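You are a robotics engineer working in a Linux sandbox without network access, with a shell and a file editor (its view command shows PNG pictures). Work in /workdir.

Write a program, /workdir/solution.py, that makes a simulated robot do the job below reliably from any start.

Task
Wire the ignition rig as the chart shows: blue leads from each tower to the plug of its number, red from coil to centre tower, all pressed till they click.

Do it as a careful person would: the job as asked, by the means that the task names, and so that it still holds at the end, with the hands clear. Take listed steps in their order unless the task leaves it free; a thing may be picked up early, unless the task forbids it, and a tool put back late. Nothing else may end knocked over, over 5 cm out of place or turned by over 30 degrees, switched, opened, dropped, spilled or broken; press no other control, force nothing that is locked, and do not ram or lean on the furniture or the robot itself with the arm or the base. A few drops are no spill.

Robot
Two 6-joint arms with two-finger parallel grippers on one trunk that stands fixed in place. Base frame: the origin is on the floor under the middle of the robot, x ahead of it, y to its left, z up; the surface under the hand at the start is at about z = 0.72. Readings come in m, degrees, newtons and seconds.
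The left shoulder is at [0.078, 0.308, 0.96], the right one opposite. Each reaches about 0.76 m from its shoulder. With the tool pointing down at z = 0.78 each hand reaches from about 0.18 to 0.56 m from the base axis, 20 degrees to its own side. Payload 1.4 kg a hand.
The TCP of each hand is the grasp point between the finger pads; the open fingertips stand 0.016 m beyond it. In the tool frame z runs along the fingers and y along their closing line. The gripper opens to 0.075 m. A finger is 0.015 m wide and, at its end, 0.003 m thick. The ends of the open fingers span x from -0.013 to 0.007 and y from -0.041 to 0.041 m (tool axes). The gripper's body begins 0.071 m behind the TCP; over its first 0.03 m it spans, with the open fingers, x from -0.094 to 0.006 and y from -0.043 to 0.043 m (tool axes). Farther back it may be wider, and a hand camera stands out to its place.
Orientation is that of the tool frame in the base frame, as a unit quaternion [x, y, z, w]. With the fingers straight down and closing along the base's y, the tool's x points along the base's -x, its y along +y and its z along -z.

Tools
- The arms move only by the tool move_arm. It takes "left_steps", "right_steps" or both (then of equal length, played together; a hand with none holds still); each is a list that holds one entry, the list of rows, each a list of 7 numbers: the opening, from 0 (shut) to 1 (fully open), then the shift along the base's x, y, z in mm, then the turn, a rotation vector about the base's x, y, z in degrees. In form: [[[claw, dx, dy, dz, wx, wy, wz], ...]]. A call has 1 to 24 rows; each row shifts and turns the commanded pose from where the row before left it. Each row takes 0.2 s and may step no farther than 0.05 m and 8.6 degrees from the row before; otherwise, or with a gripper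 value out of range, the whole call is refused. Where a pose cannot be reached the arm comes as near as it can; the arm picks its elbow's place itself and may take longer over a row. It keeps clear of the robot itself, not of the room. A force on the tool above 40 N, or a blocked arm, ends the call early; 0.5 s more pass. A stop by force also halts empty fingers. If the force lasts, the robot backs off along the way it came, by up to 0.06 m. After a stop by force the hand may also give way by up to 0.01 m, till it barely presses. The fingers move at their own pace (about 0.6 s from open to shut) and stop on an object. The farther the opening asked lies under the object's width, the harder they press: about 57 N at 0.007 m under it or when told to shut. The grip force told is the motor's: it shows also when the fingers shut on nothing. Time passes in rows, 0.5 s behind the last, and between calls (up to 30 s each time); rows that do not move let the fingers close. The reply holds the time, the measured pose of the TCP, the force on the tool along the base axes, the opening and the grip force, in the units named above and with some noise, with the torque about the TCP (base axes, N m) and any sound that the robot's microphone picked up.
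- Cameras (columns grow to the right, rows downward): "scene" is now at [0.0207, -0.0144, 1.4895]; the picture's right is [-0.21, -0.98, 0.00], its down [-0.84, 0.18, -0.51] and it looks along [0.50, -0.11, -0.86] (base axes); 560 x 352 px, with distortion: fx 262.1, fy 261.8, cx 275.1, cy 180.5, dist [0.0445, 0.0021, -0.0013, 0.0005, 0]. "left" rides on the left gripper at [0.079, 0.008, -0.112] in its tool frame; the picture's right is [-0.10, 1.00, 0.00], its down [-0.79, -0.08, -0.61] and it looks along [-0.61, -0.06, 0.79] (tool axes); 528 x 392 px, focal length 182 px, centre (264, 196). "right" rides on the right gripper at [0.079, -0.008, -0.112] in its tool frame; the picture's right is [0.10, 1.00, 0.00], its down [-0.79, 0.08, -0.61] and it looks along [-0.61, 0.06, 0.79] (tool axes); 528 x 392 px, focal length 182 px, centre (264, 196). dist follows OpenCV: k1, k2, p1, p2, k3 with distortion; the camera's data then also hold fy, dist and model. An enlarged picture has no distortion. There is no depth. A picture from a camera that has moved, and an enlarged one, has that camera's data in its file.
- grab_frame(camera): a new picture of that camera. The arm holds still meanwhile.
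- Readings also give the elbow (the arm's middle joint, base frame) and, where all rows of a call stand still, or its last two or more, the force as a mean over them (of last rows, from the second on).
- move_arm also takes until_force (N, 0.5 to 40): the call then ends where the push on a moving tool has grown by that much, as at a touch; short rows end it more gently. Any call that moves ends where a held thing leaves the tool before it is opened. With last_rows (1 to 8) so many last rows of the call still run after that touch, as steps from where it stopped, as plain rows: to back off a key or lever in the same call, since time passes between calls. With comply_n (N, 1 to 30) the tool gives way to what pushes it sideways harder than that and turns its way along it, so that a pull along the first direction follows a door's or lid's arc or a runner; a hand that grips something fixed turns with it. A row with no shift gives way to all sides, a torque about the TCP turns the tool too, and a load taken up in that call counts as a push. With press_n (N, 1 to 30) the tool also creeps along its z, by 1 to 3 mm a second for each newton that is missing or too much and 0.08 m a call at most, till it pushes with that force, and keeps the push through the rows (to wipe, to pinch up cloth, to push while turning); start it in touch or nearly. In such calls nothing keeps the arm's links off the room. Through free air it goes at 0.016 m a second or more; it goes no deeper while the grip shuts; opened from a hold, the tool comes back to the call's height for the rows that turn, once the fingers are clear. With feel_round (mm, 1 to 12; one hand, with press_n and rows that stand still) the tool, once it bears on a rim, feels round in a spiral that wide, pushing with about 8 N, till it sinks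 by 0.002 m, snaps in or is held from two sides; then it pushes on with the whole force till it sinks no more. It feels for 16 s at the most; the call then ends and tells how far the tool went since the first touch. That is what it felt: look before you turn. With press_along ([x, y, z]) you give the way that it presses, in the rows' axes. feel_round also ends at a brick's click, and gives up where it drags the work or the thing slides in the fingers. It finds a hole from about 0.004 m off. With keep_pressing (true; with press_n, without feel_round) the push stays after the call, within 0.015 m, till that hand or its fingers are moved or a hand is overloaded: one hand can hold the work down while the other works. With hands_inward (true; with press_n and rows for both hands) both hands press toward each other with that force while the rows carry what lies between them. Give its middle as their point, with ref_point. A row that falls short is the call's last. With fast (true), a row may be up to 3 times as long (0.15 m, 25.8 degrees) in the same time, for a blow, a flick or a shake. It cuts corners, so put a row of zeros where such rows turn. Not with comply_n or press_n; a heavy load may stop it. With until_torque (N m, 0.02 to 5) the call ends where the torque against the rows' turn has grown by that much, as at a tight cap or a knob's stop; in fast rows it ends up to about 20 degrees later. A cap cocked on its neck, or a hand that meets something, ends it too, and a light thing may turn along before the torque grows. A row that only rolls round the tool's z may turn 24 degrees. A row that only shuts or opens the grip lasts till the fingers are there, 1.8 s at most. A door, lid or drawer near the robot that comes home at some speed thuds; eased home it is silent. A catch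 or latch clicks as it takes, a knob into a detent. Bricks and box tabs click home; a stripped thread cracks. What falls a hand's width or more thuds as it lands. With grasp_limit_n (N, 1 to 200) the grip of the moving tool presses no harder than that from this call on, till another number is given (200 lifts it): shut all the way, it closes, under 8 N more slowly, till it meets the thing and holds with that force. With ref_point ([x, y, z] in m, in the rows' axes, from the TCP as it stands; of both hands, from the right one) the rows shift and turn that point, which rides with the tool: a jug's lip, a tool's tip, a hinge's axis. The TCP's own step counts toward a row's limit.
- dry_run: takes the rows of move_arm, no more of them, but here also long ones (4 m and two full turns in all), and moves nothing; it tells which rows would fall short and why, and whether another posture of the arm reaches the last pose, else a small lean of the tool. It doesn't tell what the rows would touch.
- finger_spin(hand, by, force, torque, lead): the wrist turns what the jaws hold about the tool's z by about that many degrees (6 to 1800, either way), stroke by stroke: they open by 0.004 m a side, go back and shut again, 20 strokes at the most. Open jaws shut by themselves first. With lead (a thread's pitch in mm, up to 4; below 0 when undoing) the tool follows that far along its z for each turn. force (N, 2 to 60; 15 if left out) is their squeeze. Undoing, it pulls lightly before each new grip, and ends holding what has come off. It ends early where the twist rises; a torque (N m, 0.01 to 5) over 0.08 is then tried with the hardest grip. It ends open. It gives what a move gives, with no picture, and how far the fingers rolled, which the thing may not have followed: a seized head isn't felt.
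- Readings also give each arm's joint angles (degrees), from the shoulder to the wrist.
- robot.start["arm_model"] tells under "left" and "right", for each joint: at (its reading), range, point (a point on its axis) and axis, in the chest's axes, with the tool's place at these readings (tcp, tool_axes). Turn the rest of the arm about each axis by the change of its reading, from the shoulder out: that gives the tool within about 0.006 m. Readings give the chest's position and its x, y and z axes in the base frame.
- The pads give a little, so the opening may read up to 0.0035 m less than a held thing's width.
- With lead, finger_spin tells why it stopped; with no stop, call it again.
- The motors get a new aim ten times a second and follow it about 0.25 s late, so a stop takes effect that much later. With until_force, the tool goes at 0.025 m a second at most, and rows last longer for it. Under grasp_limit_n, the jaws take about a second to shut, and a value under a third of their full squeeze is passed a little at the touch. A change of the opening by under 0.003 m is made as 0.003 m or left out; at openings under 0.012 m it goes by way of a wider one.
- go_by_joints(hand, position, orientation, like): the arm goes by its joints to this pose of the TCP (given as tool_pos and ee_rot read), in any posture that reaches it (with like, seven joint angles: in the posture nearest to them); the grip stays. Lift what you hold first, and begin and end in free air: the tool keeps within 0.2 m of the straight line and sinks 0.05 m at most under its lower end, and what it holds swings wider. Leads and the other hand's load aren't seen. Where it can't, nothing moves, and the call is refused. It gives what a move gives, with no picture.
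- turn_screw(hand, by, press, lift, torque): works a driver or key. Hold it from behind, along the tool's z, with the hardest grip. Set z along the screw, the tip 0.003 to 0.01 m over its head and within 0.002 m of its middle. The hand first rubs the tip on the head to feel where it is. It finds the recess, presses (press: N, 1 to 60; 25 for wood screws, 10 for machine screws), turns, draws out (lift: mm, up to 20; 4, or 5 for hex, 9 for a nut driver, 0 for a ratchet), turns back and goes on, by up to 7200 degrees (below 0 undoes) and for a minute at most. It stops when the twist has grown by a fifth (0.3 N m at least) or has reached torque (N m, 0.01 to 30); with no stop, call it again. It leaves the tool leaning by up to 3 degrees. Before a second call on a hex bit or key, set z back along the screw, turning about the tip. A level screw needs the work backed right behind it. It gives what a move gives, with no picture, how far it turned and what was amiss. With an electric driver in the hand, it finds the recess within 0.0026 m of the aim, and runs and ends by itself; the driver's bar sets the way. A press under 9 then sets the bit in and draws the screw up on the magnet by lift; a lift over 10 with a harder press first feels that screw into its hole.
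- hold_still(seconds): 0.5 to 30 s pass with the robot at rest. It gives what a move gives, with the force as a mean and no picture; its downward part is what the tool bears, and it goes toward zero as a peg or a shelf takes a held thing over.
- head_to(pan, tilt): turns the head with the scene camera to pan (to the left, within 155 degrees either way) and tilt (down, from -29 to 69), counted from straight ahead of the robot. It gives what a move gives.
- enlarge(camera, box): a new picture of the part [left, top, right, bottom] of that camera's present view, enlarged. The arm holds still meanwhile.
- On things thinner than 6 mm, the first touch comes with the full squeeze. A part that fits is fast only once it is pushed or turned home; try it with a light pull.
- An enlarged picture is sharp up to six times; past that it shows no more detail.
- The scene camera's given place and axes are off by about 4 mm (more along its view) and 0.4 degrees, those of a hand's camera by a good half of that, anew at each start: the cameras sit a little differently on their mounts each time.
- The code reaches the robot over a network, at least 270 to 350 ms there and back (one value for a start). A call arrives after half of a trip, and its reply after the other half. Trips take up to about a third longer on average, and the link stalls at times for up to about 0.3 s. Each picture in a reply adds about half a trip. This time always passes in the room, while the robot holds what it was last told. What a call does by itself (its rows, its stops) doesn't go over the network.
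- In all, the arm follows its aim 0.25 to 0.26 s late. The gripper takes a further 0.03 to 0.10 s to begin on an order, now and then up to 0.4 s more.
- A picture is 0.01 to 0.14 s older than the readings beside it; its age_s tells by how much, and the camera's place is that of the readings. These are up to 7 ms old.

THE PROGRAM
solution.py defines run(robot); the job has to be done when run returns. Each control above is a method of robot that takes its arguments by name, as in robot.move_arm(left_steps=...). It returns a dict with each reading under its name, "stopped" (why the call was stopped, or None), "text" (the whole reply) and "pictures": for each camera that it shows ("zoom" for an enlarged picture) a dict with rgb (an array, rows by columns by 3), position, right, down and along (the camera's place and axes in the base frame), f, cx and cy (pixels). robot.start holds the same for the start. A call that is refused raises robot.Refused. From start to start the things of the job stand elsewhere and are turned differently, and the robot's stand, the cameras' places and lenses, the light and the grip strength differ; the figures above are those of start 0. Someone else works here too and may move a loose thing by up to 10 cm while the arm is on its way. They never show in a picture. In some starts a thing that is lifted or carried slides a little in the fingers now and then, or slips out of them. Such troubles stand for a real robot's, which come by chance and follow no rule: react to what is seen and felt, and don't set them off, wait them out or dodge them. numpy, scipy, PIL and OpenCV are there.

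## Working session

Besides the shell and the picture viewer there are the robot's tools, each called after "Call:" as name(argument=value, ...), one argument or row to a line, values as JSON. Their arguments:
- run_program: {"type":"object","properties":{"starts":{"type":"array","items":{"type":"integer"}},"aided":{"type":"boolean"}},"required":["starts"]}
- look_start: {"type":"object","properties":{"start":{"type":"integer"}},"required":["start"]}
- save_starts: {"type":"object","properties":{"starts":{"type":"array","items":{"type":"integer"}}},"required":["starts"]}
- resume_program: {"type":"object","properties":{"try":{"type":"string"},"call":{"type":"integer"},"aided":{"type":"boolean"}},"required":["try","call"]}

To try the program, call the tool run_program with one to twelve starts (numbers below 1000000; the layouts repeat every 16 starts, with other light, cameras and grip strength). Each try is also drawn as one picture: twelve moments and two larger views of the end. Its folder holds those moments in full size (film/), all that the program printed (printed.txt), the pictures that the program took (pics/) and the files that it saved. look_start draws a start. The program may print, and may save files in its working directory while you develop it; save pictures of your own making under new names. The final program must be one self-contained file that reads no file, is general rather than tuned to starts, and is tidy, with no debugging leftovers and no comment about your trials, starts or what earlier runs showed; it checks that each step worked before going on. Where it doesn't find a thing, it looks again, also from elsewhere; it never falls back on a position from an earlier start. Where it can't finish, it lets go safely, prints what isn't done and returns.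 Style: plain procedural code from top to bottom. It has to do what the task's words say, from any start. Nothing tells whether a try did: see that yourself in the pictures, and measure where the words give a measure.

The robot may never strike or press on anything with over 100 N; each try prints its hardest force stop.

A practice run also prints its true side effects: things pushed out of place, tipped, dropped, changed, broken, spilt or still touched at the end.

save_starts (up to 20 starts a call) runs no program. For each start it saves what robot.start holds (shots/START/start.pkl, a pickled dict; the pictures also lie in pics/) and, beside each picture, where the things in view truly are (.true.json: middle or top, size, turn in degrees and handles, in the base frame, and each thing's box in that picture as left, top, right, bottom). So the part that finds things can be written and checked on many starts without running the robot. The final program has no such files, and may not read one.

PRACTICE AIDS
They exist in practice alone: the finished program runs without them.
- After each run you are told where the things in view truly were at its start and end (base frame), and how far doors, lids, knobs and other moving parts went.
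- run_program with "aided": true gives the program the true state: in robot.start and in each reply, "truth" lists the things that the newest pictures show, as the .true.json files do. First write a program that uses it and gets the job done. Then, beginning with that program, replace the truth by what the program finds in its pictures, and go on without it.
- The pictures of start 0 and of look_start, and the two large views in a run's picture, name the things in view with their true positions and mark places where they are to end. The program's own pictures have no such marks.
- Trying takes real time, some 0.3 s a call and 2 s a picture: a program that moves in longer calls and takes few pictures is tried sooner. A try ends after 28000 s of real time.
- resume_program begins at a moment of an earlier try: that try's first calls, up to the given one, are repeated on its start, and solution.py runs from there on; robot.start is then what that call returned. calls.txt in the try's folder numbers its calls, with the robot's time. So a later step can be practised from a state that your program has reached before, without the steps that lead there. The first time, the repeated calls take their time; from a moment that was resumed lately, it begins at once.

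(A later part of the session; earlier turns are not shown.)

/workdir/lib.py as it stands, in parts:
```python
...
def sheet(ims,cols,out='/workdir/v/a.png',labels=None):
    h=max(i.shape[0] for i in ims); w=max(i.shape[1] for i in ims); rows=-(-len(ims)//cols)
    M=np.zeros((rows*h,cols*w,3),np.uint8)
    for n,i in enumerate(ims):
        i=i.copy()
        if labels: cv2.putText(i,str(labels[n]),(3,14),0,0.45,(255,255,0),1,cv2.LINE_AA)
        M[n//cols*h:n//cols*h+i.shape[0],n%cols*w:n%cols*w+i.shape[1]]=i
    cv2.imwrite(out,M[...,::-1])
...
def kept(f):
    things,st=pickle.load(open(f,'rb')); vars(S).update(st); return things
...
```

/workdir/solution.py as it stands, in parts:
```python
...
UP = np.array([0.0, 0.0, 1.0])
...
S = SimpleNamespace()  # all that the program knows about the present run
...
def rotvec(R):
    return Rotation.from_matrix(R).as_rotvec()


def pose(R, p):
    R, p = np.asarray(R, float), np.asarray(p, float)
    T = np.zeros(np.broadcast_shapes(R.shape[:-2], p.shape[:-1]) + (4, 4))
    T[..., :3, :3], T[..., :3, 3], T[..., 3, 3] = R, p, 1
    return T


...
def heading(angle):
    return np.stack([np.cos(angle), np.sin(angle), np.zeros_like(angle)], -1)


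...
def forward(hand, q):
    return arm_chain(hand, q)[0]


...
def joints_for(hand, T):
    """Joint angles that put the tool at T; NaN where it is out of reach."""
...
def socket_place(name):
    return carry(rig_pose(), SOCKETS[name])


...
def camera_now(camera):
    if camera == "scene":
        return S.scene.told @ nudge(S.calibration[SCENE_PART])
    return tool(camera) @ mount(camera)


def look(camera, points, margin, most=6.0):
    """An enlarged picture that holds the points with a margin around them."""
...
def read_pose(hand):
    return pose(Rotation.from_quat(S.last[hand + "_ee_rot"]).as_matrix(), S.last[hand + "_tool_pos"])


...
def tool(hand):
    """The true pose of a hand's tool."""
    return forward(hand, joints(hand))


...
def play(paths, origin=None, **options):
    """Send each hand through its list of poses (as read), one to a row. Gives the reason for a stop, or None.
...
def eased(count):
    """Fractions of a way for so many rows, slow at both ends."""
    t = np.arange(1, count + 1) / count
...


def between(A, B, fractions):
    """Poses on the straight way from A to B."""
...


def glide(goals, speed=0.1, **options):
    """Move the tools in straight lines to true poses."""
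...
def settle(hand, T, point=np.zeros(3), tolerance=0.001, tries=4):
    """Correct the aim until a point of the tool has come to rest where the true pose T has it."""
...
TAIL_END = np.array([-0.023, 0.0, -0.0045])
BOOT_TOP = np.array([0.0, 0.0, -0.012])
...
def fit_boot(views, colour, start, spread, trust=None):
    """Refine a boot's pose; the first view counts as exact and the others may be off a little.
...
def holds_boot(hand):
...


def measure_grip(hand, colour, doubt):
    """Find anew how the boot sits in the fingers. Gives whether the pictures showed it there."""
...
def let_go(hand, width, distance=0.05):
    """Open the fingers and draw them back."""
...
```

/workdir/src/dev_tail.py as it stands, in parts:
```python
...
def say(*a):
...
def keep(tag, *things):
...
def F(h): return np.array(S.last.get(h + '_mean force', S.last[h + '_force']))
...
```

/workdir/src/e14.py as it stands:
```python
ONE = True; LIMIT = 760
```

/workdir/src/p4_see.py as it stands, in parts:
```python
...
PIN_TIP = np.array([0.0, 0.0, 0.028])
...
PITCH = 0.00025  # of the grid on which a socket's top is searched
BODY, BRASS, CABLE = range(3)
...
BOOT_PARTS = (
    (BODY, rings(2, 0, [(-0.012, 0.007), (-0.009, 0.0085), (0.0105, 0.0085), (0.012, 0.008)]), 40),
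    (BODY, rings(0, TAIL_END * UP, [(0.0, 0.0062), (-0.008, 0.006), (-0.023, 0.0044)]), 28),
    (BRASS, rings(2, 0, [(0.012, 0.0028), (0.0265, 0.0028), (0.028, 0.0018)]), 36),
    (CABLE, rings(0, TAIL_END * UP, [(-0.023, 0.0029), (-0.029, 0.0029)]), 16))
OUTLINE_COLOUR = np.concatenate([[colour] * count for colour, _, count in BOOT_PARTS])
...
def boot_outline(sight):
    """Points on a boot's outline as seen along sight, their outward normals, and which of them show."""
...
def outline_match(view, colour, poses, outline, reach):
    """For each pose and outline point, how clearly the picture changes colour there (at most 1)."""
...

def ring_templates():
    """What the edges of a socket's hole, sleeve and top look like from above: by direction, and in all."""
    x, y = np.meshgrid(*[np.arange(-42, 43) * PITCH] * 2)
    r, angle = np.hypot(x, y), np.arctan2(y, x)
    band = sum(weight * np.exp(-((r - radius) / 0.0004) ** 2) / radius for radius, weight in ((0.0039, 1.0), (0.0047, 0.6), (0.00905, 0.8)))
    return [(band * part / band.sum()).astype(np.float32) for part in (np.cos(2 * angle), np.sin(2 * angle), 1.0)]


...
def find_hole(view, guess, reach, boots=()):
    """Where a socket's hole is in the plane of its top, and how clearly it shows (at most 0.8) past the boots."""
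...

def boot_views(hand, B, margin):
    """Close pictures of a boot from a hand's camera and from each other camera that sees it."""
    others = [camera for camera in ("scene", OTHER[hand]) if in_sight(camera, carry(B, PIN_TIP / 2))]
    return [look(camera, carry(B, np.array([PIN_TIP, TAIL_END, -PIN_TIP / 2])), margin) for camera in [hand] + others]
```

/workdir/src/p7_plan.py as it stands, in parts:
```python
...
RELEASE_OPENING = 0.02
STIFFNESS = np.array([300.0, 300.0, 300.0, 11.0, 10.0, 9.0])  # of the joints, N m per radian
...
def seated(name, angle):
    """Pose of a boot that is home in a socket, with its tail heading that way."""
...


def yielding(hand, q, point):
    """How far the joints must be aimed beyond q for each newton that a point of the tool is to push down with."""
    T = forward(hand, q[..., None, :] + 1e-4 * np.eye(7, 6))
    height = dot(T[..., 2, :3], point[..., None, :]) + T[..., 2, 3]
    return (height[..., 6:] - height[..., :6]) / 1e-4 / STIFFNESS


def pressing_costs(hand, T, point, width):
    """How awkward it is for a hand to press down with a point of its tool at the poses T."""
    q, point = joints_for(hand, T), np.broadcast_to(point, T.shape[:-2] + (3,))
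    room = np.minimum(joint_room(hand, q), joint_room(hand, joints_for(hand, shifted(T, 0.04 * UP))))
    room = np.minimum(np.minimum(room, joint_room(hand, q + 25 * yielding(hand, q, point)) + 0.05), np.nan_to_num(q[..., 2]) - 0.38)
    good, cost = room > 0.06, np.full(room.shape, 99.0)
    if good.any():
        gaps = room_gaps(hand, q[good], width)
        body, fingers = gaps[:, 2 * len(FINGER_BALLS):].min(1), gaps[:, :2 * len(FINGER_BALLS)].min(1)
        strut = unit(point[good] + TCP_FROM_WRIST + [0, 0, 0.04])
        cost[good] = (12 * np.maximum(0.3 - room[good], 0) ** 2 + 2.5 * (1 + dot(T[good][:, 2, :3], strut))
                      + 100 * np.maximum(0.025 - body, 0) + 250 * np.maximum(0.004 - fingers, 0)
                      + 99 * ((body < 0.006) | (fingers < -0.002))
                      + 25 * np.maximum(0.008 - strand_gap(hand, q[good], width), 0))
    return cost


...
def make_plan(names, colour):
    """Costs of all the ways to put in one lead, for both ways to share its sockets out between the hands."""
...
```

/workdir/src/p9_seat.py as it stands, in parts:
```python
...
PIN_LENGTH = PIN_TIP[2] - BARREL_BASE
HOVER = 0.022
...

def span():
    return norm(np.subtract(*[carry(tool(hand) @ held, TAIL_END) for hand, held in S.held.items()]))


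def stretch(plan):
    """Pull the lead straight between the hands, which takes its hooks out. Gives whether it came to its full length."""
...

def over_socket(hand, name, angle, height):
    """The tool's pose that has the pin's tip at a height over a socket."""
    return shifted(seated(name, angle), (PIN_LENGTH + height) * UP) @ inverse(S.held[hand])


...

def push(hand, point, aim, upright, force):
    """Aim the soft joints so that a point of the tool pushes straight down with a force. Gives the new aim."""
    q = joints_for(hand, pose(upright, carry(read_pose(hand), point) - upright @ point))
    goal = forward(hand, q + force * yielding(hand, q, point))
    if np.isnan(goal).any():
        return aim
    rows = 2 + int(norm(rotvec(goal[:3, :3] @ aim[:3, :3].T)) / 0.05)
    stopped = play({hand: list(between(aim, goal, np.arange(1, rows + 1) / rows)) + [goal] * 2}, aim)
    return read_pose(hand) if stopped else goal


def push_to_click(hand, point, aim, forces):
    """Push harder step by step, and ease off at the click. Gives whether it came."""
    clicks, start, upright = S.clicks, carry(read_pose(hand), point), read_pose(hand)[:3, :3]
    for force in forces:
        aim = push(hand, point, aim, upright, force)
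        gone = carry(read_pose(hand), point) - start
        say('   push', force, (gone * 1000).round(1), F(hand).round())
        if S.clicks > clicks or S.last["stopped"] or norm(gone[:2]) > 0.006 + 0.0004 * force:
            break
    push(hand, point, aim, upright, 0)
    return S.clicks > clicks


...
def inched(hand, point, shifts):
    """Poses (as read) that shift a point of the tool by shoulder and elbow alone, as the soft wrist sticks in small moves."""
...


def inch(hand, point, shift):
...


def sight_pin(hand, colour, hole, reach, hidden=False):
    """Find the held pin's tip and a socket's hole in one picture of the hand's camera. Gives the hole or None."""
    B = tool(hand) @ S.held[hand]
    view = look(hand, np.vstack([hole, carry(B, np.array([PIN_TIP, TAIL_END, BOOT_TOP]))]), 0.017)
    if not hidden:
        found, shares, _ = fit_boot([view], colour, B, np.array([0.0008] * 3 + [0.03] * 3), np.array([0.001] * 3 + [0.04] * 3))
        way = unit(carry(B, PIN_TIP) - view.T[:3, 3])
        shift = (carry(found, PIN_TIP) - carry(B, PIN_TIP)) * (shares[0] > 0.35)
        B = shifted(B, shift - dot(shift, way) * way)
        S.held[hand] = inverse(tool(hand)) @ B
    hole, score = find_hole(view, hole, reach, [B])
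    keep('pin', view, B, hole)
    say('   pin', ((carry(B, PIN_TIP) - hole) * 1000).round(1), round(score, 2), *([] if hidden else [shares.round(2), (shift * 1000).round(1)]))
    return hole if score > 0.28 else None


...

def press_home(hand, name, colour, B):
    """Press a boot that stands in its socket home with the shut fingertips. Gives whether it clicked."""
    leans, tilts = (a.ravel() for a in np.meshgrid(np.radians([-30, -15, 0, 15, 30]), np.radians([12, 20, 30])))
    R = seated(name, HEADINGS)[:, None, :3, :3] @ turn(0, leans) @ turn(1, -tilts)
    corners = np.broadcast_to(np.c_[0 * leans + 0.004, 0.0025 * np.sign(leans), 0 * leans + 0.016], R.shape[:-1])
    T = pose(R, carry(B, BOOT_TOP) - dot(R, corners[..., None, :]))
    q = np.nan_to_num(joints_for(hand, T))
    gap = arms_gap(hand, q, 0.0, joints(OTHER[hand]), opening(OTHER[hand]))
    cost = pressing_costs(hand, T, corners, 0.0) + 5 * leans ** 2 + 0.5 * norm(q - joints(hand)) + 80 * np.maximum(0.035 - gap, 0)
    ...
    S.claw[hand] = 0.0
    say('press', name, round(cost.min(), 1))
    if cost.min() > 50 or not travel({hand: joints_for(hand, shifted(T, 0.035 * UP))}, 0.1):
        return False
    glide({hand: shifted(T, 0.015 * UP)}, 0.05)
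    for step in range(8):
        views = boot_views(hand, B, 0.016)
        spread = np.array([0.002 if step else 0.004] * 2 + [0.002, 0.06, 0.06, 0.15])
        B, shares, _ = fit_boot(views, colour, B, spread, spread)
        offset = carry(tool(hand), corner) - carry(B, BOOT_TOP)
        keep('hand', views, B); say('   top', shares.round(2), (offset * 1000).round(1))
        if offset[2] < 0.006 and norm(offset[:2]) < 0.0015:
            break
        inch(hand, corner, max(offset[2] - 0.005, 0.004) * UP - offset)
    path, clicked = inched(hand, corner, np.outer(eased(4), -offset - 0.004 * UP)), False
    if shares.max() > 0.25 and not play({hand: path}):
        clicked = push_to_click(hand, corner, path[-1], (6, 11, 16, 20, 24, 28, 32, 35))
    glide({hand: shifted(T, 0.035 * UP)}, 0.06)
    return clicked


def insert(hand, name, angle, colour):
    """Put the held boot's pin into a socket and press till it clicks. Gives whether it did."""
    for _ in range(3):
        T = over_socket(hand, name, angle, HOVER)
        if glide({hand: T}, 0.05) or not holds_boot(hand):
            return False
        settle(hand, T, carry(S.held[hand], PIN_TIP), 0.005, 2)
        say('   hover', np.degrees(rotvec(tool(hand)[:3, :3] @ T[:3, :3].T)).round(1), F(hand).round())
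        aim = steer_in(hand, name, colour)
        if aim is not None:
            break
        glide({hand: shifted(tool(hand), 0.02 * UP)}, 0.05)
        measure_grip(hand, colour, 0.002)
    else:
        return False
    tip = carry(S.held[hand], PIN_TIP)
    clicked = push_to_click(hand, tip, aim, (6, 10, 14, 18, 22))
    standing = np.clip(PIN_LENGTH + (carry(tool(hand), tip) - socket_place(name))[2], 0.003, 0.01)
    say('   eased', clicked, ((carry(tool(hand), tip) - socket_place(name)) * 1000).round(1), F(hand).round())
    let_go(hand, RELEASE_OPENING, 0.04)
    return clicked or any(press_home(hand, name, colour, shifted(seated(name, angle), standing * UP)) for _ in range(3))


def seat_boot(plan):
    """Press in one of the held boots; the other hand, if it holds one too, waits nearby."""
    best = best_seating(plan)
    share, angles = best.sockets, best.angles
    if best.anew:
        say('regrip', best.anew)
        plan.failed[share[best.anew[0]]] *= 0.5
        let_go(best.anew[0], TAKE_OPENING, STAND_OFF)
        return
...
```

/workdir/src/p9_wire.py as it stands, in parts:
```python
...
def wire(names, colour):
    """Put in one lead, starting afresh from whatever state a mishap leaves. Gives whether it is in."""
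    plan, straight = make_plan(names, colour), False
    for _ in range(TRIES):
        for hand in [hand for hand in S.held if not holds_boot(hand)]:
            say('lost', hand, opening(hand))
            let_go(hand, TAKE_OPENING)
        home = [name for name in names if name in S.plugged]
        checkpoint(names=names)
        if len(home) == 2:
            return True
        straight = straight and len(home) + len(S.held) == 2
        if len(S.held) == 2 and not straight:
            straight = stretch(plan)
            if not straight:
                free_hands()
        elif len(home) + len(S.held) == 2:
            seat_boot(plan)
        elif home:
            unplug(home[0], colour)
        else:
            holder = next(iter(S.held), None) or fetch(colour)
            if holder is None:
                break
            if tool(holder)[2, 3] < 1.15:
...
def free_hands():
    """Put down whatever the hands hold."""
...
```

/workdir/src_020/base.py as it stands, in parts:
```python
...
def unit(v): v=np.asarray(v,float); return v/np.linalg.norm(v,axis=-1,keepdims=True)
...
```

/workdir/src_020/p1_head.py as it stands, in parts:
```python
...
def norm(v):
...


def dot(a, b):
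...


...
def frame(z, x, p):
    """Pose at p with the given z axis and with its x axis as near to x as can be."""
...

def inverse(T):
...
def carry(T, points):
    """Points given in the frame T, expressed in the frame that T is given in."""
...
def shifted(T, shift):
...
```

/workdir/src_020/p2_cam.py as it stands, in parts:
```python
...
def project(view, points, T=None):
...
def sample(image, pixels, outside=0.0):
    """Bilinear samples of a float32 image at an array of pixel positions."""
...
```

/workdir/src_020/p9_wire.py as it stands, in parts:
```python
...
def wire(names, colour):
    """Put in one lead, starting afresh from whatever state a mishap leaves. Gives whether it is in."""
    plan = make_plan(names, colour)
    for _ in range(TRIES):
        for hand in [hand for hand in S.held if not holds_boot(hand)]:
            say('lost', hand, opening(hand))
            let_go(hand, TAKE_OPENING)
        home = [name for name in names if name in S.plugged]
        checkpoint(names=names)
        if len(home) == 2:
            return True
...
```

View /workdir/v/a.png

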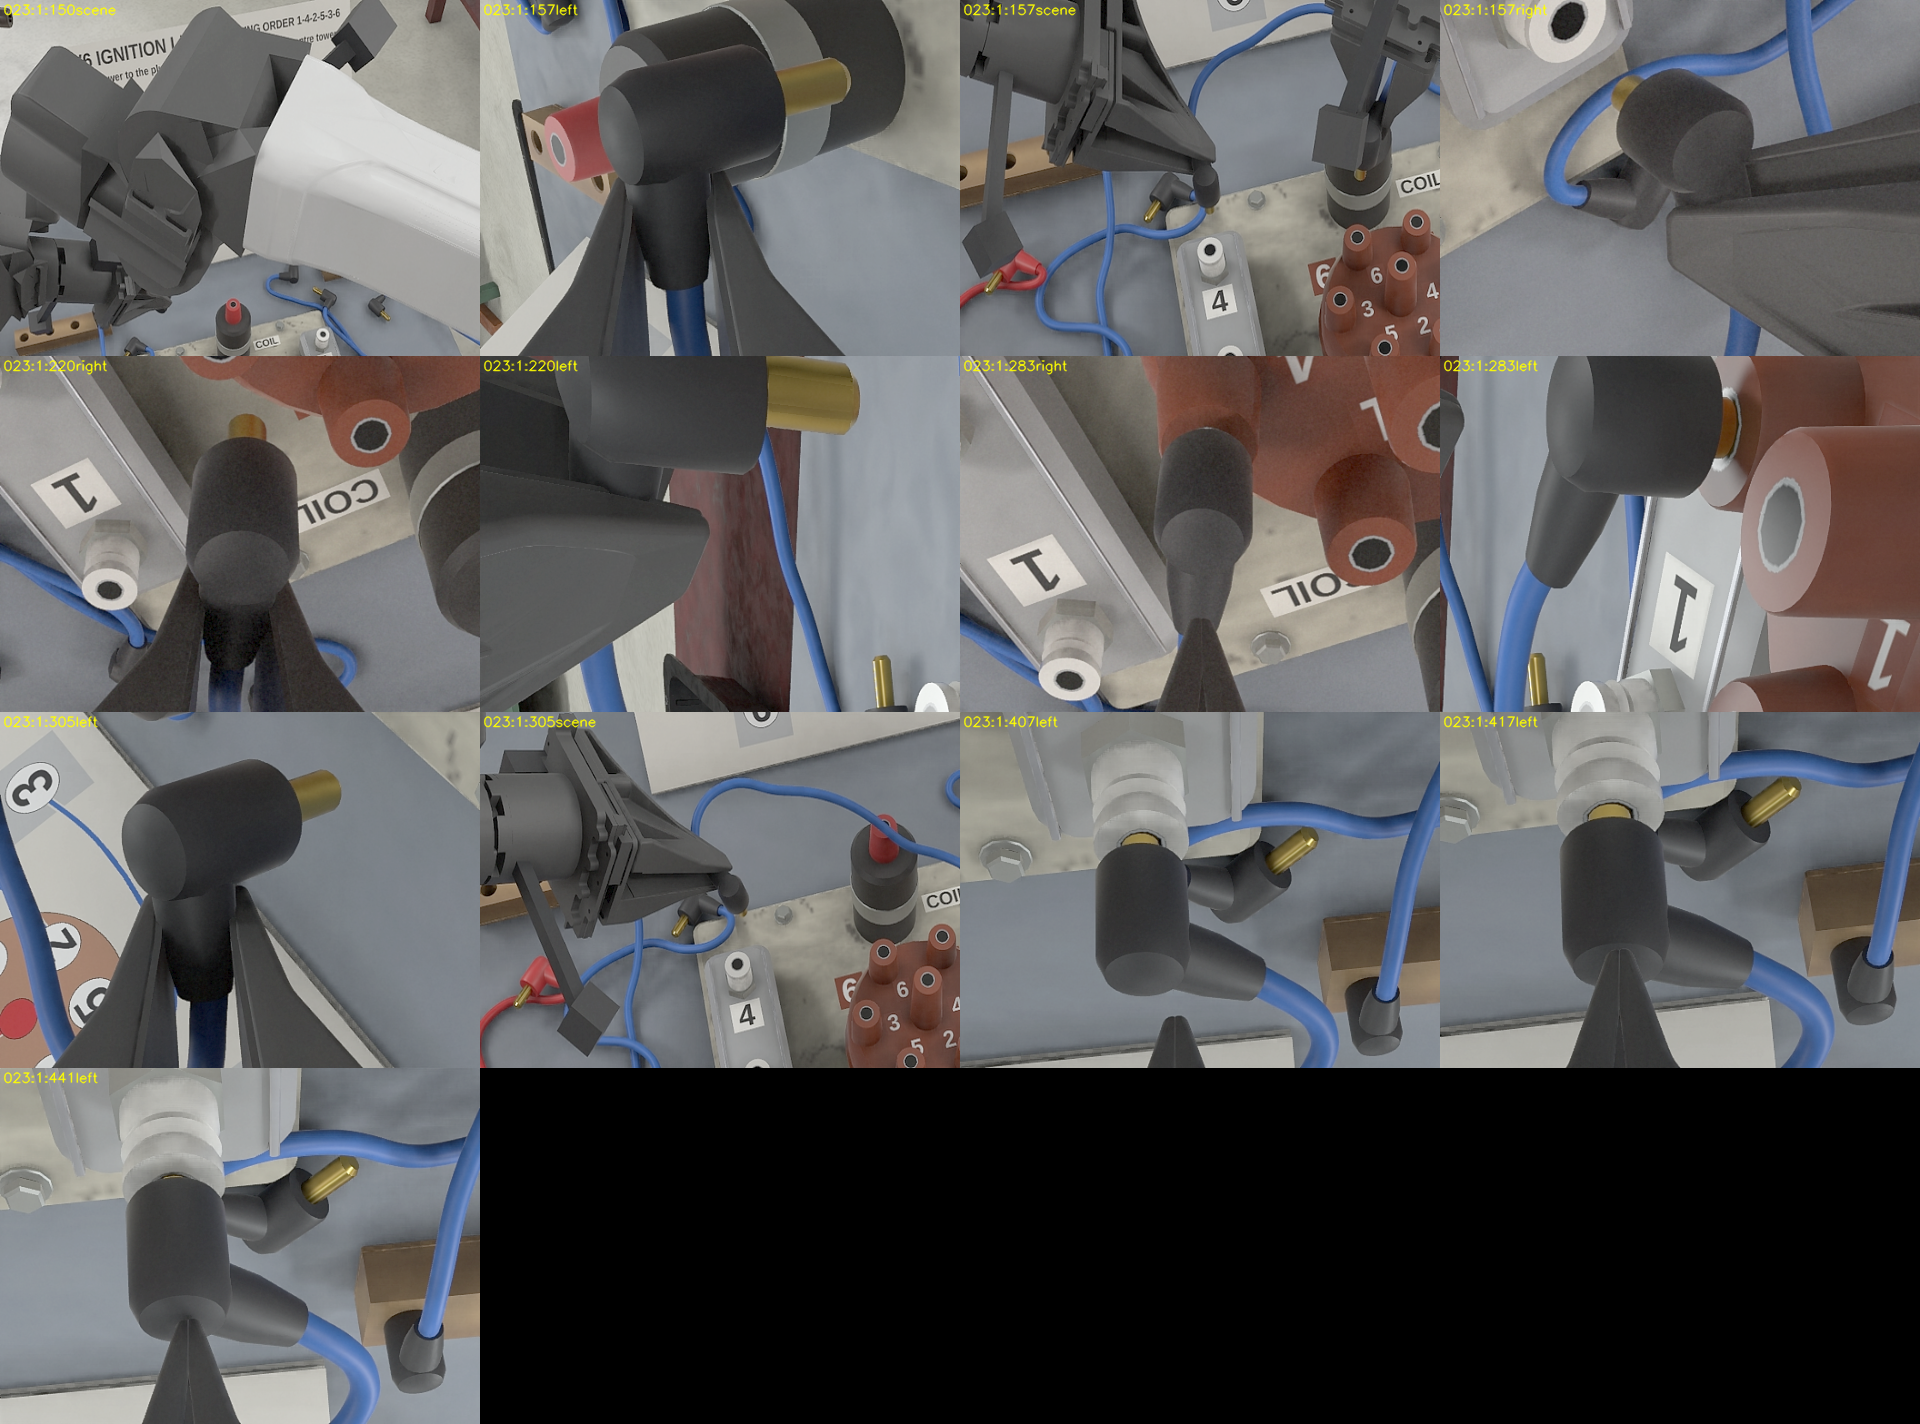

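```bash
cd /workdir && ls runs/020_start1 | grep -E 'air|rig' ; python3 - <<'E'
from lib import *
ims=[];lab=[]
for f in sorted(glob.glob('runs/020_start1/keep*air.pkl'))+sorted(glob.glob('runs/020_start1/keep*rig.pkl')):
    V=kept(f)[0]
    for v in V[:4]:
        ims.append(cv2.resize(v.rgb,(400,297))); lab.append(f[21:30]+v.camera)
sheet(ims[:16],4,labels=lab)
E
ls runs/023_start1/pics | tail -3
```

```text
keep_0083_air.pkl
keep_0092_air.pkl
keep_0121_air.pkl
keep_0247_rig.pkl
484_zoom.png
486_zoom.json
486_zoom.png
```

View /workdir/v/a.png

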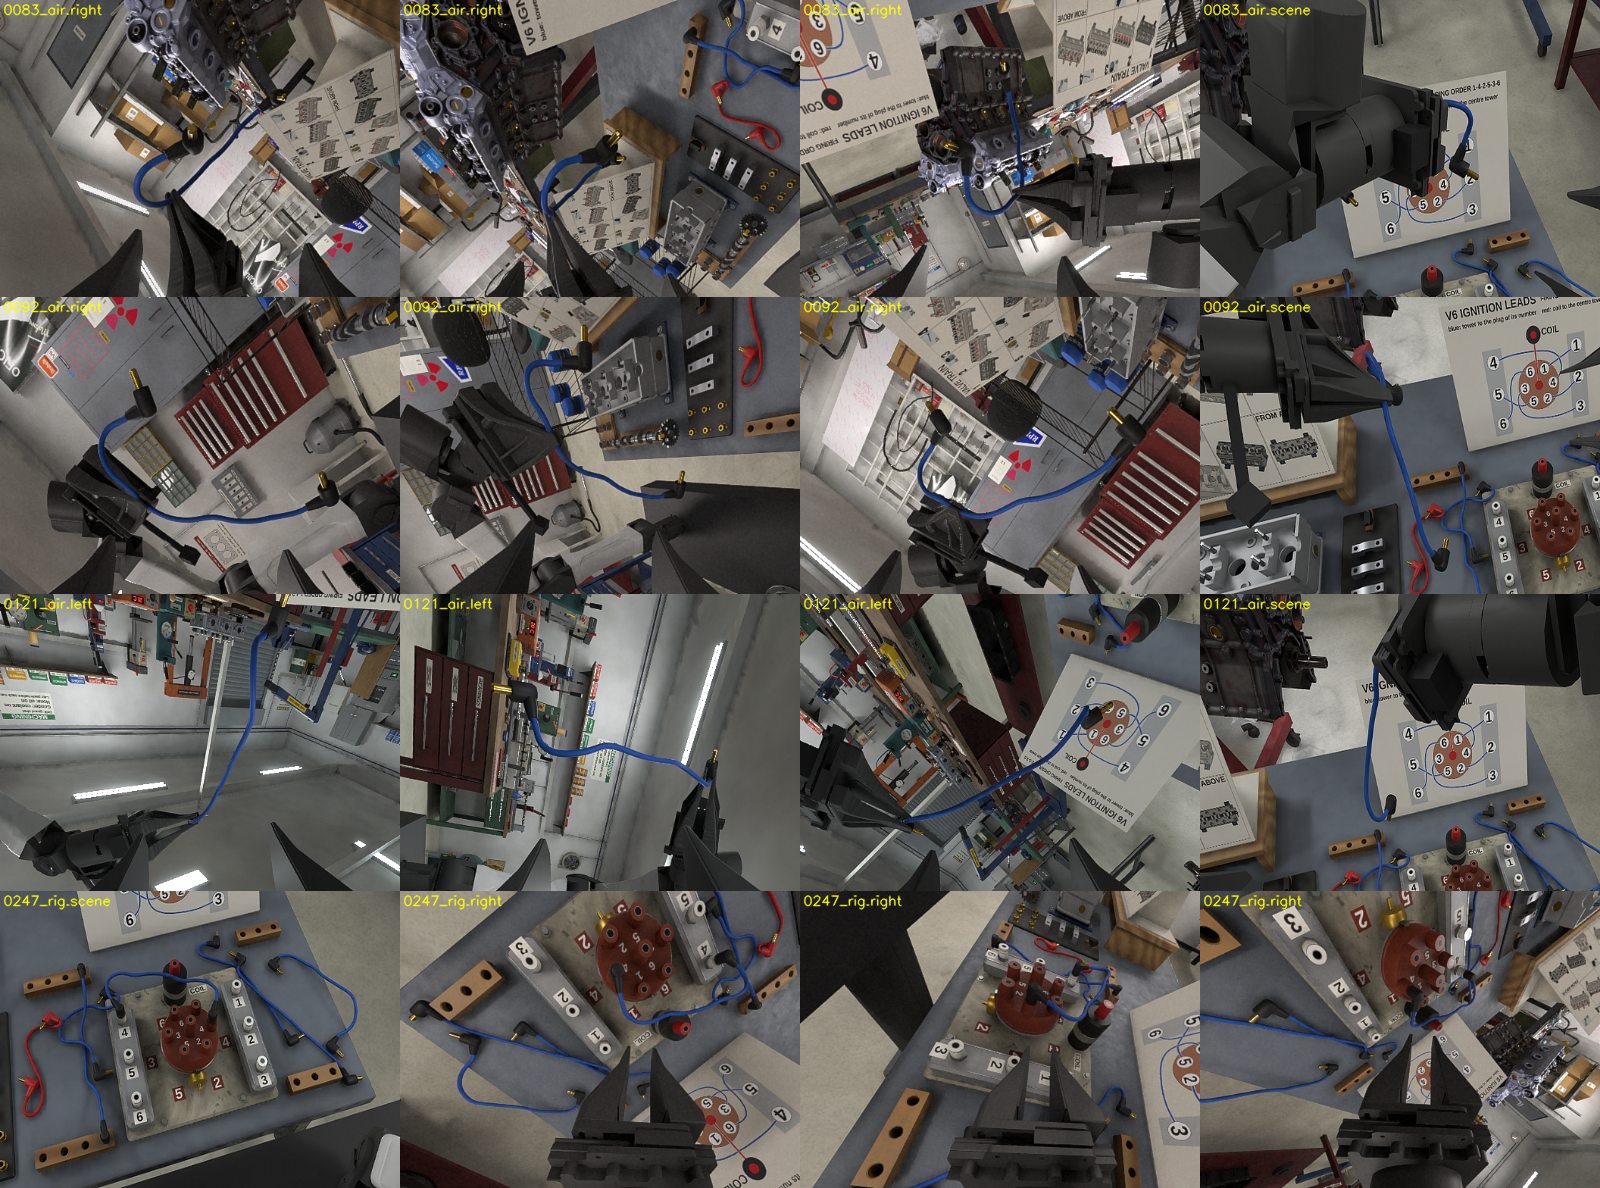

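```bash
cd /workdir && cp -r src src_023 && cat > t45.py <<'E'
from lib import *
r,s=sys.argv[1:3]
fs=sorted(glob.glob(f'runs/{r}_start{s}/keep_*_pin.pkl'))
for f in fs:
    n=int(f.split('keep_')[1][:4])
    if not int(sys.argv[3])<=n<=int(sys.argv[4]): continue
    v,B,hole=kept(f)
    way=v.T[:3,3]-hole; way/=way[2]
    dz=np.arange(-8,8.1,1)*1e-3
    sc=np.array([find_hole(v,hole+d*way,0.0012,[B])[1] for d in dz])
    w=np.maximum(sc-(sc.max()-0.03),0); best=(w*dz).sum()/w.sum()
    off=carry(B,PIN_TIP)-hole
    print(n,'off',(off*1000).round(1),'dz %.1f'%(best*1000),'score %.2f'%sc.max(),'-> off',((off-best*way)*1000).round(1))
E
python3 t45.py 023 1 159 191; python3 t45.py 023 1 222 271;  python3 t45.py 023 1 308 339
```

```text
159 off [-2.4 -3.1 21.8] dz -0.9 score 0.67 -> off [-2.7 -2.2 22.8]
161 off [-4.8 12.1 15.8] dz 0.2 score 0.62 -> off [-4.7 11.8 15.5]
163 off [-1.7 10.2 14.1] dz -0.6 score 0.62 -> off [-1.9 10.9 14.7]
165 off [-0.3  9.7 11.2] dz -1.0 score 0.58 -> off [-0.7 11.  12.2]
167 off [-3.3  9.7  7. ] dz -1.5 score 0.55 -> off [-3.8 11.6  8.5]
169 off [-1.   2.9  2.9] dz -1.3 score 0.41 -> off [-1.5  4.5  4.2]
171 off [-0.7 -3.3 -2.6] dz -2.5 score 0.42 -> off [-1.6 -0.1 -0.1]
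177 off [-3.6  0.1 21.3] dz 0.5 score 0.66 -> off [-3.4 -0.4 20.8]
179 off [-0.3  9.9 20.2] dz -0.1 score 0.64 -> off [-0.3 10.1 20.4]
181 off [-3.1 10.6 17.3] dz -0.4 score 0.62 -> off [-3.2 11.  17.7]
183 off [-2.5 10.3 14.7] dz -0.5 score 0.61 -> off [-2.7 10.9 15.2]
185 off [-2.3  9.9 11.4] dz -0.7 score 0.56 -> off [-2.5 10.8 12.1]
187 off [-2.2  9.6  7.2] dz -1.3 score 0.52 -> off [-2.6 11.2  8.5]
189 off [-0.4  4.5  3.4] dz -1.0 score 0.45 -> off [-0.7  5.8  4.4]
191 off [-0.5 -2.3 -2.1] dz -2.1 score 0.46 -> off [-1.1  0.5 -0. ]
222 off [ 2.5 -2.8 24.5] dz -1.6 score 0.68 -> off [ 1.8 -2.4 26.1]
224 off [-2.9  1.6 19.1] dz -1.1 score 0.67 -> off [-3.5  1.9 20.1]
226 off [-4.8  2.7 14.2] dz -1.0 score 0.63 -> off [-5.4  3.  15.2]
228 off [-5.1  2.3 10.8] dz -0.6 score 0.59 -> off [-5.4  2.5 11.4]
230 off [-4.3  3.   6.3] dz -2.2 score 0.52 -> off [-5.4  3.7  8.6]
232 off [-2.8  0.5  1.6] dz -1.8 score 0.43 -> off [-3.7  1.   3.4]
234 off [0.2 0.2 2.3] dz -0.4 score 0.58 -> off [-0.   0.3  2.6]
236 off [-0.1 -0.3  2.2] dz -0.3 score 0.55 -> off [-0.3 -0.2  2.5]
238 off [3.6 1.2 3.1] dz -0.6 score 0.56 -> off [3.3 1.3 3.7]
240 off [-5.9  0.6  1.8] dz -1.4 score 0.30 -> off [-6.7  1.   3.2]
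242 off [-3.9  1.1  3.5] dz -0.8 score 0.43 -> off [-4.3  1.3  4.2]
244 off [-2.3  1.3  3.3] dz -0.3 score 0.56 -> off [-2.4  1.4  3.6]
246 off [ 2.6 -0.7 -4. ] dz -2.2 score 0.58 -> off [ 1.6 -0.  -1.8]
253 off [ 0.2 -2.2 23. ] dz -1.4 score 0.69 -> off [-0.5 -1.8 24.4]
255 off [-1.4  1.  20.7] dz -1.2 score 0.68 -> off [-1.9  1.3 21.9]
257 off [-4.6  2.5 16.5] dz -1.2 score 0.64 -> off [-5.2  2.8 17.7]
259 off [-3.8  2.4 12.7] dz -1.3 score 0.61 -> off [-4.5  2.8 14. ]
261 off [-5.2  2.5  9.5] dz 0.2 score 0.57 -> off [-5.1  2.5  9.3]
263 off [-3.6  2.8  4.8] dz -1.7 score 0.49 -> off [-4.4  3.3  6.5]
265 off [2.  2.3 1.9] dz -0.2 score 0.59 -> off [1.9 2.3 2.1]
267 off [-2.6  0.4  1.5] dz -1.0 score 0.44 -> off [-3.1  0.6  2.5]
269 off [-1.1  0.2  2.6] dz 0.6 score 0.57 -> off [-0.8  0.   2. ]
271 off [ 0.3 -0.9 -6.2] dz -1.9 score 0.40 -> off [-0.6 -0.3 -4.2]
308 off [-3.4 -0.1 21. ] dz -0.8 score 0.68 -> off [-3.9  0.3 21.8]
310 off [-2.7  3.4 18.3] dz -1.1 score 0.68 -> off [-3.3  3.9 19.4]
312 off [-5.7  4.9 14.1] dz -1.5 score 0.61 -> off [-6.7  5.7 15.7]
314 off [-7.6  5.9  8.6] dz -1.0 score 0.50 -> off [-8.2  6.4  9.6]
316 off [-2.3  3.6  4.7] dz -0.7 score 0.58 -> off [-2.8  4.   5.4]
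318 off [-1.3  1.4  2. ] dz -0.6 score 0.55 -> off [-1.6  1.7  2.6]
320 off [ 1.7 -1.1 -3.4] dz -2.0 score 0.56 -> off [ 0.5 -0.  -1.4]
325 off [-6.4  1.3 22.5] dz 0.4 score 0.69 -> off [-6.1  1.1 22.1]
327 off [-1.8  1.9 22.4] dz -1.2 score 0.69 -> off [-2.5  2.4 23.6]
329 off [-4.7  4.3 18.9] dz -0.8 score 0.69 -> off [-5.1  4.7 19.7]
331 off [-5.2  4.5 13.9] dz -0.5 score 0.62 -> off [-5.5  4.7 14.5]
333 off [-4.1  4.3 10.5] dz -1.3 score 0.62 -> off [-4.9  5.  11.8]
335 off [-4.5  4.5  6.4] dz -1.0 score 0.59 -> off [-5.1  5.   7.4]
337 off [-1.6  2.3  2.7] dz -1.1 score 0.55 -> off [-2.3  2.9  3.8]
339 off [ 1.9 -1.9 -3.5] dz -1.6 score 0.56 -> off [ 1.  -1.  -1.9]
```

```bash
cd /workdir && python3 - <<'E'
p='src/p4_see.py'; s=open(p).read()
a=s.index("def ring_templates():"); b=s.index("def boot_views(")
s=s[:a]+'''def ring_templates(scale):
    """What the edges of a socket's hole, sleeve and top look like from above: by direction, and in all."""
    x, y = np.meshgrid(*[np.arange(-44, 45) * PITCH / scale] * 2)
    r, angle = np.hypot(x, y), np.arctan2(y, x)
    band = sum(weight * np.exp(-((r - radius) / 0.0004) ** 2) / radius for radius, weight in ((0.0039, 1.0), (0.0047, 0.6), (0.00905, 0.8)))
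    return [(band * part / band.sum()).astype(np.float32) for part in (np.cos(2 * angle), np.sin(2 * angle), 1.0)]


RING_SCALES = np.linspace(0.944, 1.056, 9)
RINGS = [ring_templates(scale) for scale in RING_SCALES]


def peak(score, within):
    """Weights that average over the places whose score is near the best."""
    weight = np.maximum(score - score.max() + within, 0)
    return weight / weight.sum()


def find_hole(view, guess, reach, boots=()):
    """Where a socket's hole is, with the range taken from its size, and how clearly it shows (at most 0.8) past the boots."""
    steps = np.arange(-95, 96) * PITCH
    grid = guess + np.stack(np.broadcast_arrays(steps, steps[:, None], 0.0), -1)
    free = 1 - cv2.erode((view.rgb.min(2) > 248).astype(np.uint8), np.ones((7, 7), np.uint8))
    for B in boots:
        for _, surface, _ in BOOT_PARTS:
            cv2.fillConvexPoly(free, cv2.convexHull(project(view, carry(B, surface)).astype(np.int32)), 0)
    pixels = project(view, grid)
    shown = cv2.erode(sample(free.astype(np.float32), pixels), np.ones((5, 5)))
    flat = cv2.GaussianBlur(sample(np.log(view.rgb.astype(np.float32) + 25), pixels), (0, 0), 0.8)
    gx, gy = (cv2.Sobel(flat, -1, *order, scale=0.125) for order in ((1, 0), (0, 1)))
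    weight = shown / (dot(gx, gx) + dot(gy, gy) + 0.001)
    images = weight * (dot(gx, gx) - dot(gy, gy)), 2 * weight * dot(gx, gy), shown
    cosine, sine, seen = np.swapaxes([[cv2.filter2D(image, -1, part) for image, part in zip(images, ring)] for ring in RINGS], 0, 1)
    score = (cosine + sine) / (seen + 0.25) * (norm(grid - guess) < reach)
    weight, eye = peak(score, 0.04), view.T[:3, 3]
    return eye + (np.tensordot(weight.sum(0), grid, 2) - eye) / (weight.sum((1, 2)) @ RING_SCALES), score.max()


def centre_pin(view, colour, B):
    """The shift across the line of sight that lays a boot's pin on its picture, and the share of its outline that is found."""
    sight = unit(carry(B, PIN_TIP) - view.T[:3, 3])
    steps = np.arange(-12, 13) * 0.0002
    shifts = np.stack(np.meshgrid(steps, steps), -1).reshape(-1, 2) @ frame(sight, B[:3, 0], sight)[:3, :2].T
    outline = boot_outline(sight @ B[:3, :3])
    weight = np.where(OUTLINE_COLOUR == BRASS, 1.0, 0.03) * outline[2]
    score = sum(outline_match(view, colour, shifted(B, shifts), outline, reach) for reach in (0.0004, 0.0009)) @ weight / (2 * weight.sum())
    return peak(score - 6000 * dot(shifts, shifts), 0.05) @ shifts, score.max()


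'''+s[b:]
open(p,'w').write(s)
E
cat > t45.py <<'E'
from lib import *
r,s=sys.argv[1:3]
fs=sorted(glob.glob(f'runs/{r}_start{s}/keep_*_pin.pkl')); B0=None; ims=[];lab=[]
for f in fs:
    n=int(f.split('keep_')[1][:4])
    if not int(sys.argv[3])<=n<=int(sys.argv[4]): continue
    v,B,hole=kept(f); t=time.time()
    if B0 is None: B0=inverse(v.T)@B
    Bn=v.T@B0
    sh,share=centre_pin(v,'blue',Bn); Bn=shifted(Bn,sh)
    h2,sc=find_hole(v,hole,0.006,[Bn])
    print(n,'old',((carry(inverse(v.T)@B,PIN_TIP)-carry(B0,PIN_TIP))*1000).round(1)[:2],'new',(sh@v.T[:3,:3]*1000).round(1)[:2],'%.2f'%share,'dz %.1f %.2f'%((h2-hole)[2]*1000,sc),'off',((carry(Bn,PIN_TIP)-h2)*1000).round(1),'%.2fs'%(time.time()-t))
E
python3 t45.py 023 1 177 191; python3 t45.py 023 1 222 246;  python3 t45.py 023 1 325 339; python3 t45.py 022 8 180 215
```

```text
177 old [0. 0.] new [0.1 0.1] 0.79 dz 0.4 0.66 off [-3.4 -0.1 20.8] 0.10s
179 old [0.1 0.3] new [0.  0.2] 0.78 dz -0.5 0.64 off [-0.4  9.9 20.5] 0.09s
181 old [0.  0.2] new [-0.   0.1] 0.79 dz -0.7 0.62 off [-3.3 10.8 17.7] 0.09s
183 old [-0.1  0.4] new [-0.1  0.1] 0.79 dz -1.1 0.61 off [-2.6 10.2 15.2] 0.10s
185 old [-0.1  0.3] new [-0.2  0.1] 0.81 dz -1.1 0.55 off [-2.4 10.3 12.1] 0.09s
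187 old [-0.   0.2] new [-0.2  0.1] 0.82 dz -1.5 0.53 off [-2.6 10.8  8.6] 0.09s
189 old [-0.1  0.2] new [-0.2  0.1] 0.82 dz -1.1 0.45 off [-0.4  5.2  4.2] 0.09s
191 old [-0.   0.1] new [0.6 0.1] 0.79 dz -2.3 0.44 off [-1.1  0.4 -0.6] 0.10s
222 old [0. 0.] new [0.  0.4] 0.83 dz -2.0 0.68 off [ 1.8 -2.5 26.7] 0.10s
224 old [0.4 0. ] new [0.2 0.5] 0.92 dz -1.5 0.67 off [-3.7  1.7 21.2] 0.09s
226 old [ 0.3 -0.2] new [0.2 0.3] 0.92 dz -1.8 0.63 off [-5.9  3.1 16.8] 0.09s
228 old [0.1 0.2] new [0.2 0.3] 0.89 dz -1.0 0.59 off [-5.9  2.8 12.1] 0.09s
230 old [ 0.3 -0. ] new [0.3 0.3] 0.90 dz -2.1 0.55 off [-4.8  3.5  8.5] 0.09s
232 old [0.2 0.2] new [0.2 0.5] 0.77 dz -1.7 0.45 off [-3.6  1.   3.6] 0.14s
234 old [0.5 0.7] new [0.4 0.8] 0.48 dz -1.0 0.58 off [-0.8  0.6  3.9] 0.09s
236 old [-0.1  0.4] new [0.1 0.6] 0.44 dz -0.8 0.56 off [-0.8  0.3  3.6] 0.09s
238 old [1.2 1.8] new [-0.2  0.8] 0.13 dz -1.3 0.59 off [1.  0.8 4.4] 0.09s
240 old [ 0.3 -0.1] new [0.3 0.5] 0.91 dz -1.2 0.32 off [-6.6  0.9  3.8] 0.10s
242 old [ 0.2 -0.2] new [0.3 0.4] 0.87 dz -0.9 0.48 off [-4.3  1.4  5.2] 0.09s
244 old [0.2 0.2] new [0.3 0.4] 0.71 dz -0.9 0.56 off [-2.9  1.7  4.8] 0.09s
246 old [0.2 0.6] new [-0.2 -0.7] 0.46 dz -3.0 0.53 off [-0.3  0.5 -1.3] 0.09s
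325 old [0. 0.] new [-0.2 -0.1] 0.84 dz 0.5 0.69 off [-6.2  1.  22.1] 0.10s
327 old [-0.1  0. ] new [-0.2 -0.1] 0.86 dz -1.2 0.70 off [-2.5  2.2 23.5] 0.09s
329 old [-0.3  0.1] new [-0.2 -0.1] 0.85 dz -1.2 0.69 off [-5.5  4.8 20. ] 0.09s
331 old [-0.5  0.1] new [-0.2 -0.2] 0.87 dz -1.4 0.63 off [-6.1  5.2 15.1] 0.09s
333 old [-0.2 -0.1] new [-0.2 -0.2] 0.86 dz -1.9 0.61 off [-5.2  5.1 12.4] 0.09s
335 old [-0.5  0.1] new [-0.2 -0.2] 0.86 dz -1.4 0.56 off [-5.7  5.2  7.7] 0.10s
337 old [-0.2  0.1] new [-0.1 -0.1] 0.87 dz -1.1 0.55 off [-2.3  2.8  3.4] 0.09s
339 old [-0.7  0.1] new [ 0.9 -0.3] 0.82 dz -1.9 0.54 off [ 0.3 -0.  -2.8] 0.09s
190 old [0. 0.] new [0.1 0. ] 0.43 dz -3.7 0.67 off [25.8 40.1 20.6] 0.10s
192 old [-0.4 -0.4] new [-0.4 -0.1] 0.55 dz -6.1 0.68 off [17.9 24.3 21.1] 0.09s
198 old [-0.9 -1.8] new [-0.8 -0.2] 0.86 dz -1.8 0.67 off [ 4.7 13.3 30.8] 0.09s
200 old [-0.5 -1.3] new [-0.6 -0.1] 0.86 dz -1.5 0.68 off [-2.2 10.3 24.9] 0.10s
202 old [-0.4 -1.4] new [-0.5 -0.2] 0.87 dz -1.7 0.67 off [-3.2  9.  21.9] 0.09s
204 old [-0.5 -1.3] new [-0.6 -0.1] 0.88 dz -1.3 0.67 off [-4.   7.  17.4] 0.09s
206 old [-0.5 -1.6] new [-0.6 -0.1] 0.81 dz -2.1 0.66 off [-4.6  5.8 15.6] 0.09s
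208 old [-0.5 -1.6] new [-0.6 -0.2] 0.85 dz -2.4 0.62 off [-5.2  5.5 12.9] 0.09s
210 old [-0.5 -1.6] new [-0.5 -0.2] 0.76 dz -1.8 0.62 off [-4.8  5.4 11.6] 0.09s
212 old [-0.5 -1.6] new [-0.5 -0.3] 0.77 dz -2.2 0.61 off [-4.6  4.6 12.1] 0.09s
214 old [-0.7 -1.7] new [-0.6 -0.3] 0.81 dz -2.4 0.58 off [-6.5  4.  11.9] 0.09s
```

```bash
cd /workdir && python3 - <<'E'
p='src/p9_seat.py'; s=open(p).read()
a=s.index("def span():"); b=s.index("def over_socket(")
s=s[:a]+s[b:]
a=s.index("def push(hand"); b=s.index("def push_to_click(")
s=s[:a]+'''def push(hand, point, aim, upright, force, rocking=0.0):
    """Aim the soft joints so that a point of the tool pushes straight down with a force. Gives the new aim.

    A sideways force that goes round once frees a pin that sticks.
    """
    q = joints_for(hand, pose(upright, carry(read_pose(hand), point) - upright @ point))
    sideways = np.vstack([np.zeros(3), rocking * heading(np.linspace(0, 2 * np.pi, 9 if rocking else 0)), np.zeros((2, 3))])
    goals = forward(hand, q + (sideways - force * UP) @ yielding(hand, q, point).T)
    if np.isnan(goals).any():
        return aim
    rows = 2 + int(norm(rotvec(goals[0, :3, :3] @ aim[:3, :3].T)) / 0.05)
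    stopped = play({hand: list(between(aim, goals[0], np.arange(1, rows + 1) / rows)) + list(goals[1:])}, aim)
    return read_pose(hand) if stopped else goals[0]


'''+s[b:]
s=s.replace("""        aim = push(hand, point, aim, upright, force)
        gone =""","""        aim = push(hand, point, aim, upright, force, 2.0 * (force > 12))
        gone =""")
a=s.index("def sight_pin("); b=s.index("def press_home(")
s=s[:a]+'''def sight_pin(hand, colour, hole, reach, lowered=False):
    """Find the held pin's tip and a socket's hole in one picture of the hand's camera. Gives the hole or None."""
    B = tool(hand) @ S.held[hand]
    view = look(hand, np.vstack([hole, carry(B, np.array([PIN_TIP, TAIL_END, BOOT_TOP]))]), 0.017)
    shift, share = centre_pin(view, colour, B)
    if share > 0.6 and not lowered:
        B = shifted(B, shift)
        S.held[hand] = inverse(tool(hand)) @ B
    hole, score = find_hole(view, hole, reach, [B])
    keep('pin', view, B, hole)
    say('   pin', ((carry(B, PIN_TIP) - hole) * 1000).round(1), round(score, 2), round(share, 2), (shift * 1000).round(1))
    return hole if score > 0.28 else None


def pin_is_in(hand, colour, hole):
    """Whether the lowered pin has sunk into the hole; if it stands on the rim, the picture has it over the hole's mouth."""
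    found = sight_pin(hand, colour, hole, 0.005, lowered=True)
    tip = carry(tool(hand) @ S.held[hand], PIN_TIP)
    if found is None:
        return (tip - hole)[2] < -0.0055
    way = tip - camera_now(hand)[:3, 3]
    offset = tip - found - way * dot((tip - found)[:2], way[:2]) / dot(way[:2], way[:2])
    say('   in', (offset * 1000).round(1), ((tip - hole) * 1000).round(1), F(hand).round())
    return offset[2] < -0.004 and norm(offset[:2]) < 0.0025


def steer_in(hand, name, colour):
    """Bring the pin close over a socket and let it down, again and again till it is in the hole.

    Gives the aim that the arm is left with, or None.
    """
    hole, unseen = socket_place(name), 0
    for step in range(24):
        found = sight_pin(hand, colour, hole, 0.012 if step == unseen else 0.006)
        hole, unseen = (hole, unseen + 1) if found is None else (found, unseen)
        if unseen > 3 or not holds_boot(hand):
            return None
        point = carry(S.held[hand], PIN_TIP)
        offset = carry(tool(hand), point) - hole
        miss = norm(offset[:2])
        if found is None or offset[2] > 0.005 or miss > 0.0008 + 0.00002 * step:
            if inch(hand, point, max(offset[2] - 0.009, 0.003 if miss < 0.004 else 0.006) * UP - offset):
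                return None
            continue
        path = inched(hand, point, np.outer(eased(5), -(offset[2] + 0.0085) * UP) - offset * [0.7, 0.7, 0])
        if play({hand: path}):
            return None
        if pin_is_in(hand, colour, hole):
            return path[-1]
        inch(hand, point, 0.013 * UP)
    return None


'''+s[b:]
s=s.replace("""        B, shares, _ = fit_boot(views, colour, B, spread, spread)
        offset = carry(tool(hand), corner) - carry(B, BOOT_TOP)
""","""        found, shares, _ = fit_boot(views, colour, B, spread, spread)
        way = found[:3, 3] - views[0].T[:3, 3]
        B = shifted(found, way * (B[2, 3] - found[2, 3]) / way[2])
        offset = carry(tool(hand), corner) - carry(B, BOOT_TOP)
""")
s=s.replace("if offset[2] < 0.006 and norm(offset[:2]) < 0.0015:","if offset[2] < 0.0075 and norm(offset[:2]) < 0.002:")
s=s.replace("inch(hand, corner, max(offset[2] - 0.005, 0.004) * UP - offset)","inch(hand, corner, max(offset[2] - 0.008, 0.005) * UP - offset)")
a=s.index("def insert("); b=s.index("def seat_boot(")
s=s[:a]+'''def insert(hand, name, angle, colour):
    """Put the held boot's pin into a socket and press till it clicks. Gives whether it did."""
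    for _ in range(2):
        T = over_socket(hand, name, angle, HOVER)
        if glide({hand: T}, 0.05) or not holds_boot(hand):
            return False
        settle(hand, T, carry(S.held[hand], PIN_TIP), 0.005, 2)
        say('   hover', np.degrees(rotvec(tool(hand)[:3, :3] @ T[:3, :3].T)).round(1), F(hand).round())
        aim, tip = steer_in(hand, name, colour), carry(S.held[hand], PIN_TIP)
        if aim is not None:
            clicked = push_to_click(hand, tip, aim, (6, 11, 15, 19, 22))
            proud = PIN_LENGTH + (carry(tool(hand), tip) - socket_place(name))[2]
            say('   eased', clicked, ((carry(tool(hand), tip) - socket_place(name)) * 1000).round(1), F(hand).round())
            if clicked or proud < 0.01:
                let_go(hand, RELEASE_OPENING, 0.04)
                B = shifted(seated(name, angle), max(proud, 0.003) * UP)
                return clicked or any(press_home(hand, name, colour, B) for _ in range(3))
        glide({hand: shifted(tool(hand), 0.025 * UP)}, 0.05)
        measure_grip(hand, colour, 0.002)
    return False


'''+s[b:]
open(p,'w').write(s)

p='src/p7_plan.py'; s=open(p).read()
a=s.index("def yielding("); b=s.index("def pressing_costs(")
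s=s[:a]+'''def yielding(hand, q, point):
    """How far the joints must be aimed beyond q for each newton that a point of the tool is to push along x, y and z."""
    T = forward(hand, q[..., None, :] + 1e-4 * np.eye(7, 6))
    places = dot(T[..., :3, :3], point[..., None, None, :]) + T[..., :3, 3]
    return (places[..., :6, :] - places[..., 6:, :]) / 1e-4 / STIFFNESS[:, None]


'''+s[b:]
s=s.replace("q + 25 * yielding(hand, q, point))","q - 25 * yielding(hand, q, point)[..., 2])")
open(p,'w').write(s)

p='src/p9_wire.py'; s=open(p).read()
s=s.replace("plan, straight = make_plan(names, colour), False","plan = make_plan(names, colour)")
s=s.replace("""        straight = straight and len(home) + len(S.held) == 2
        if len(S.held) == 2 and not straight:
            straight = stretch(plan)
            if not straight:
                free_hands()
        elif len(home)""","""        if len(home)""")
open(p,'w').write(s)
E
grep -n "stretch\|straight" src/p9*.py; echo "ONE = True; LIMIT = 600" > src/e14.py; ./mk.sh src/p[1-9]_*.py src/dev_tail.py src/e14.py; python3 -m pyflakes solution.py 2>/dev/null | head; python3 -c "import solution"
```

```text
src/p9_seat.py:65:    """Aim the soft joints so that a point of the tool pushes straight down with a force. Gives the new aim.
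src/p9_seat.py:93:    """Draw the held boot straight out of its socket. Gives whether it came."""
```

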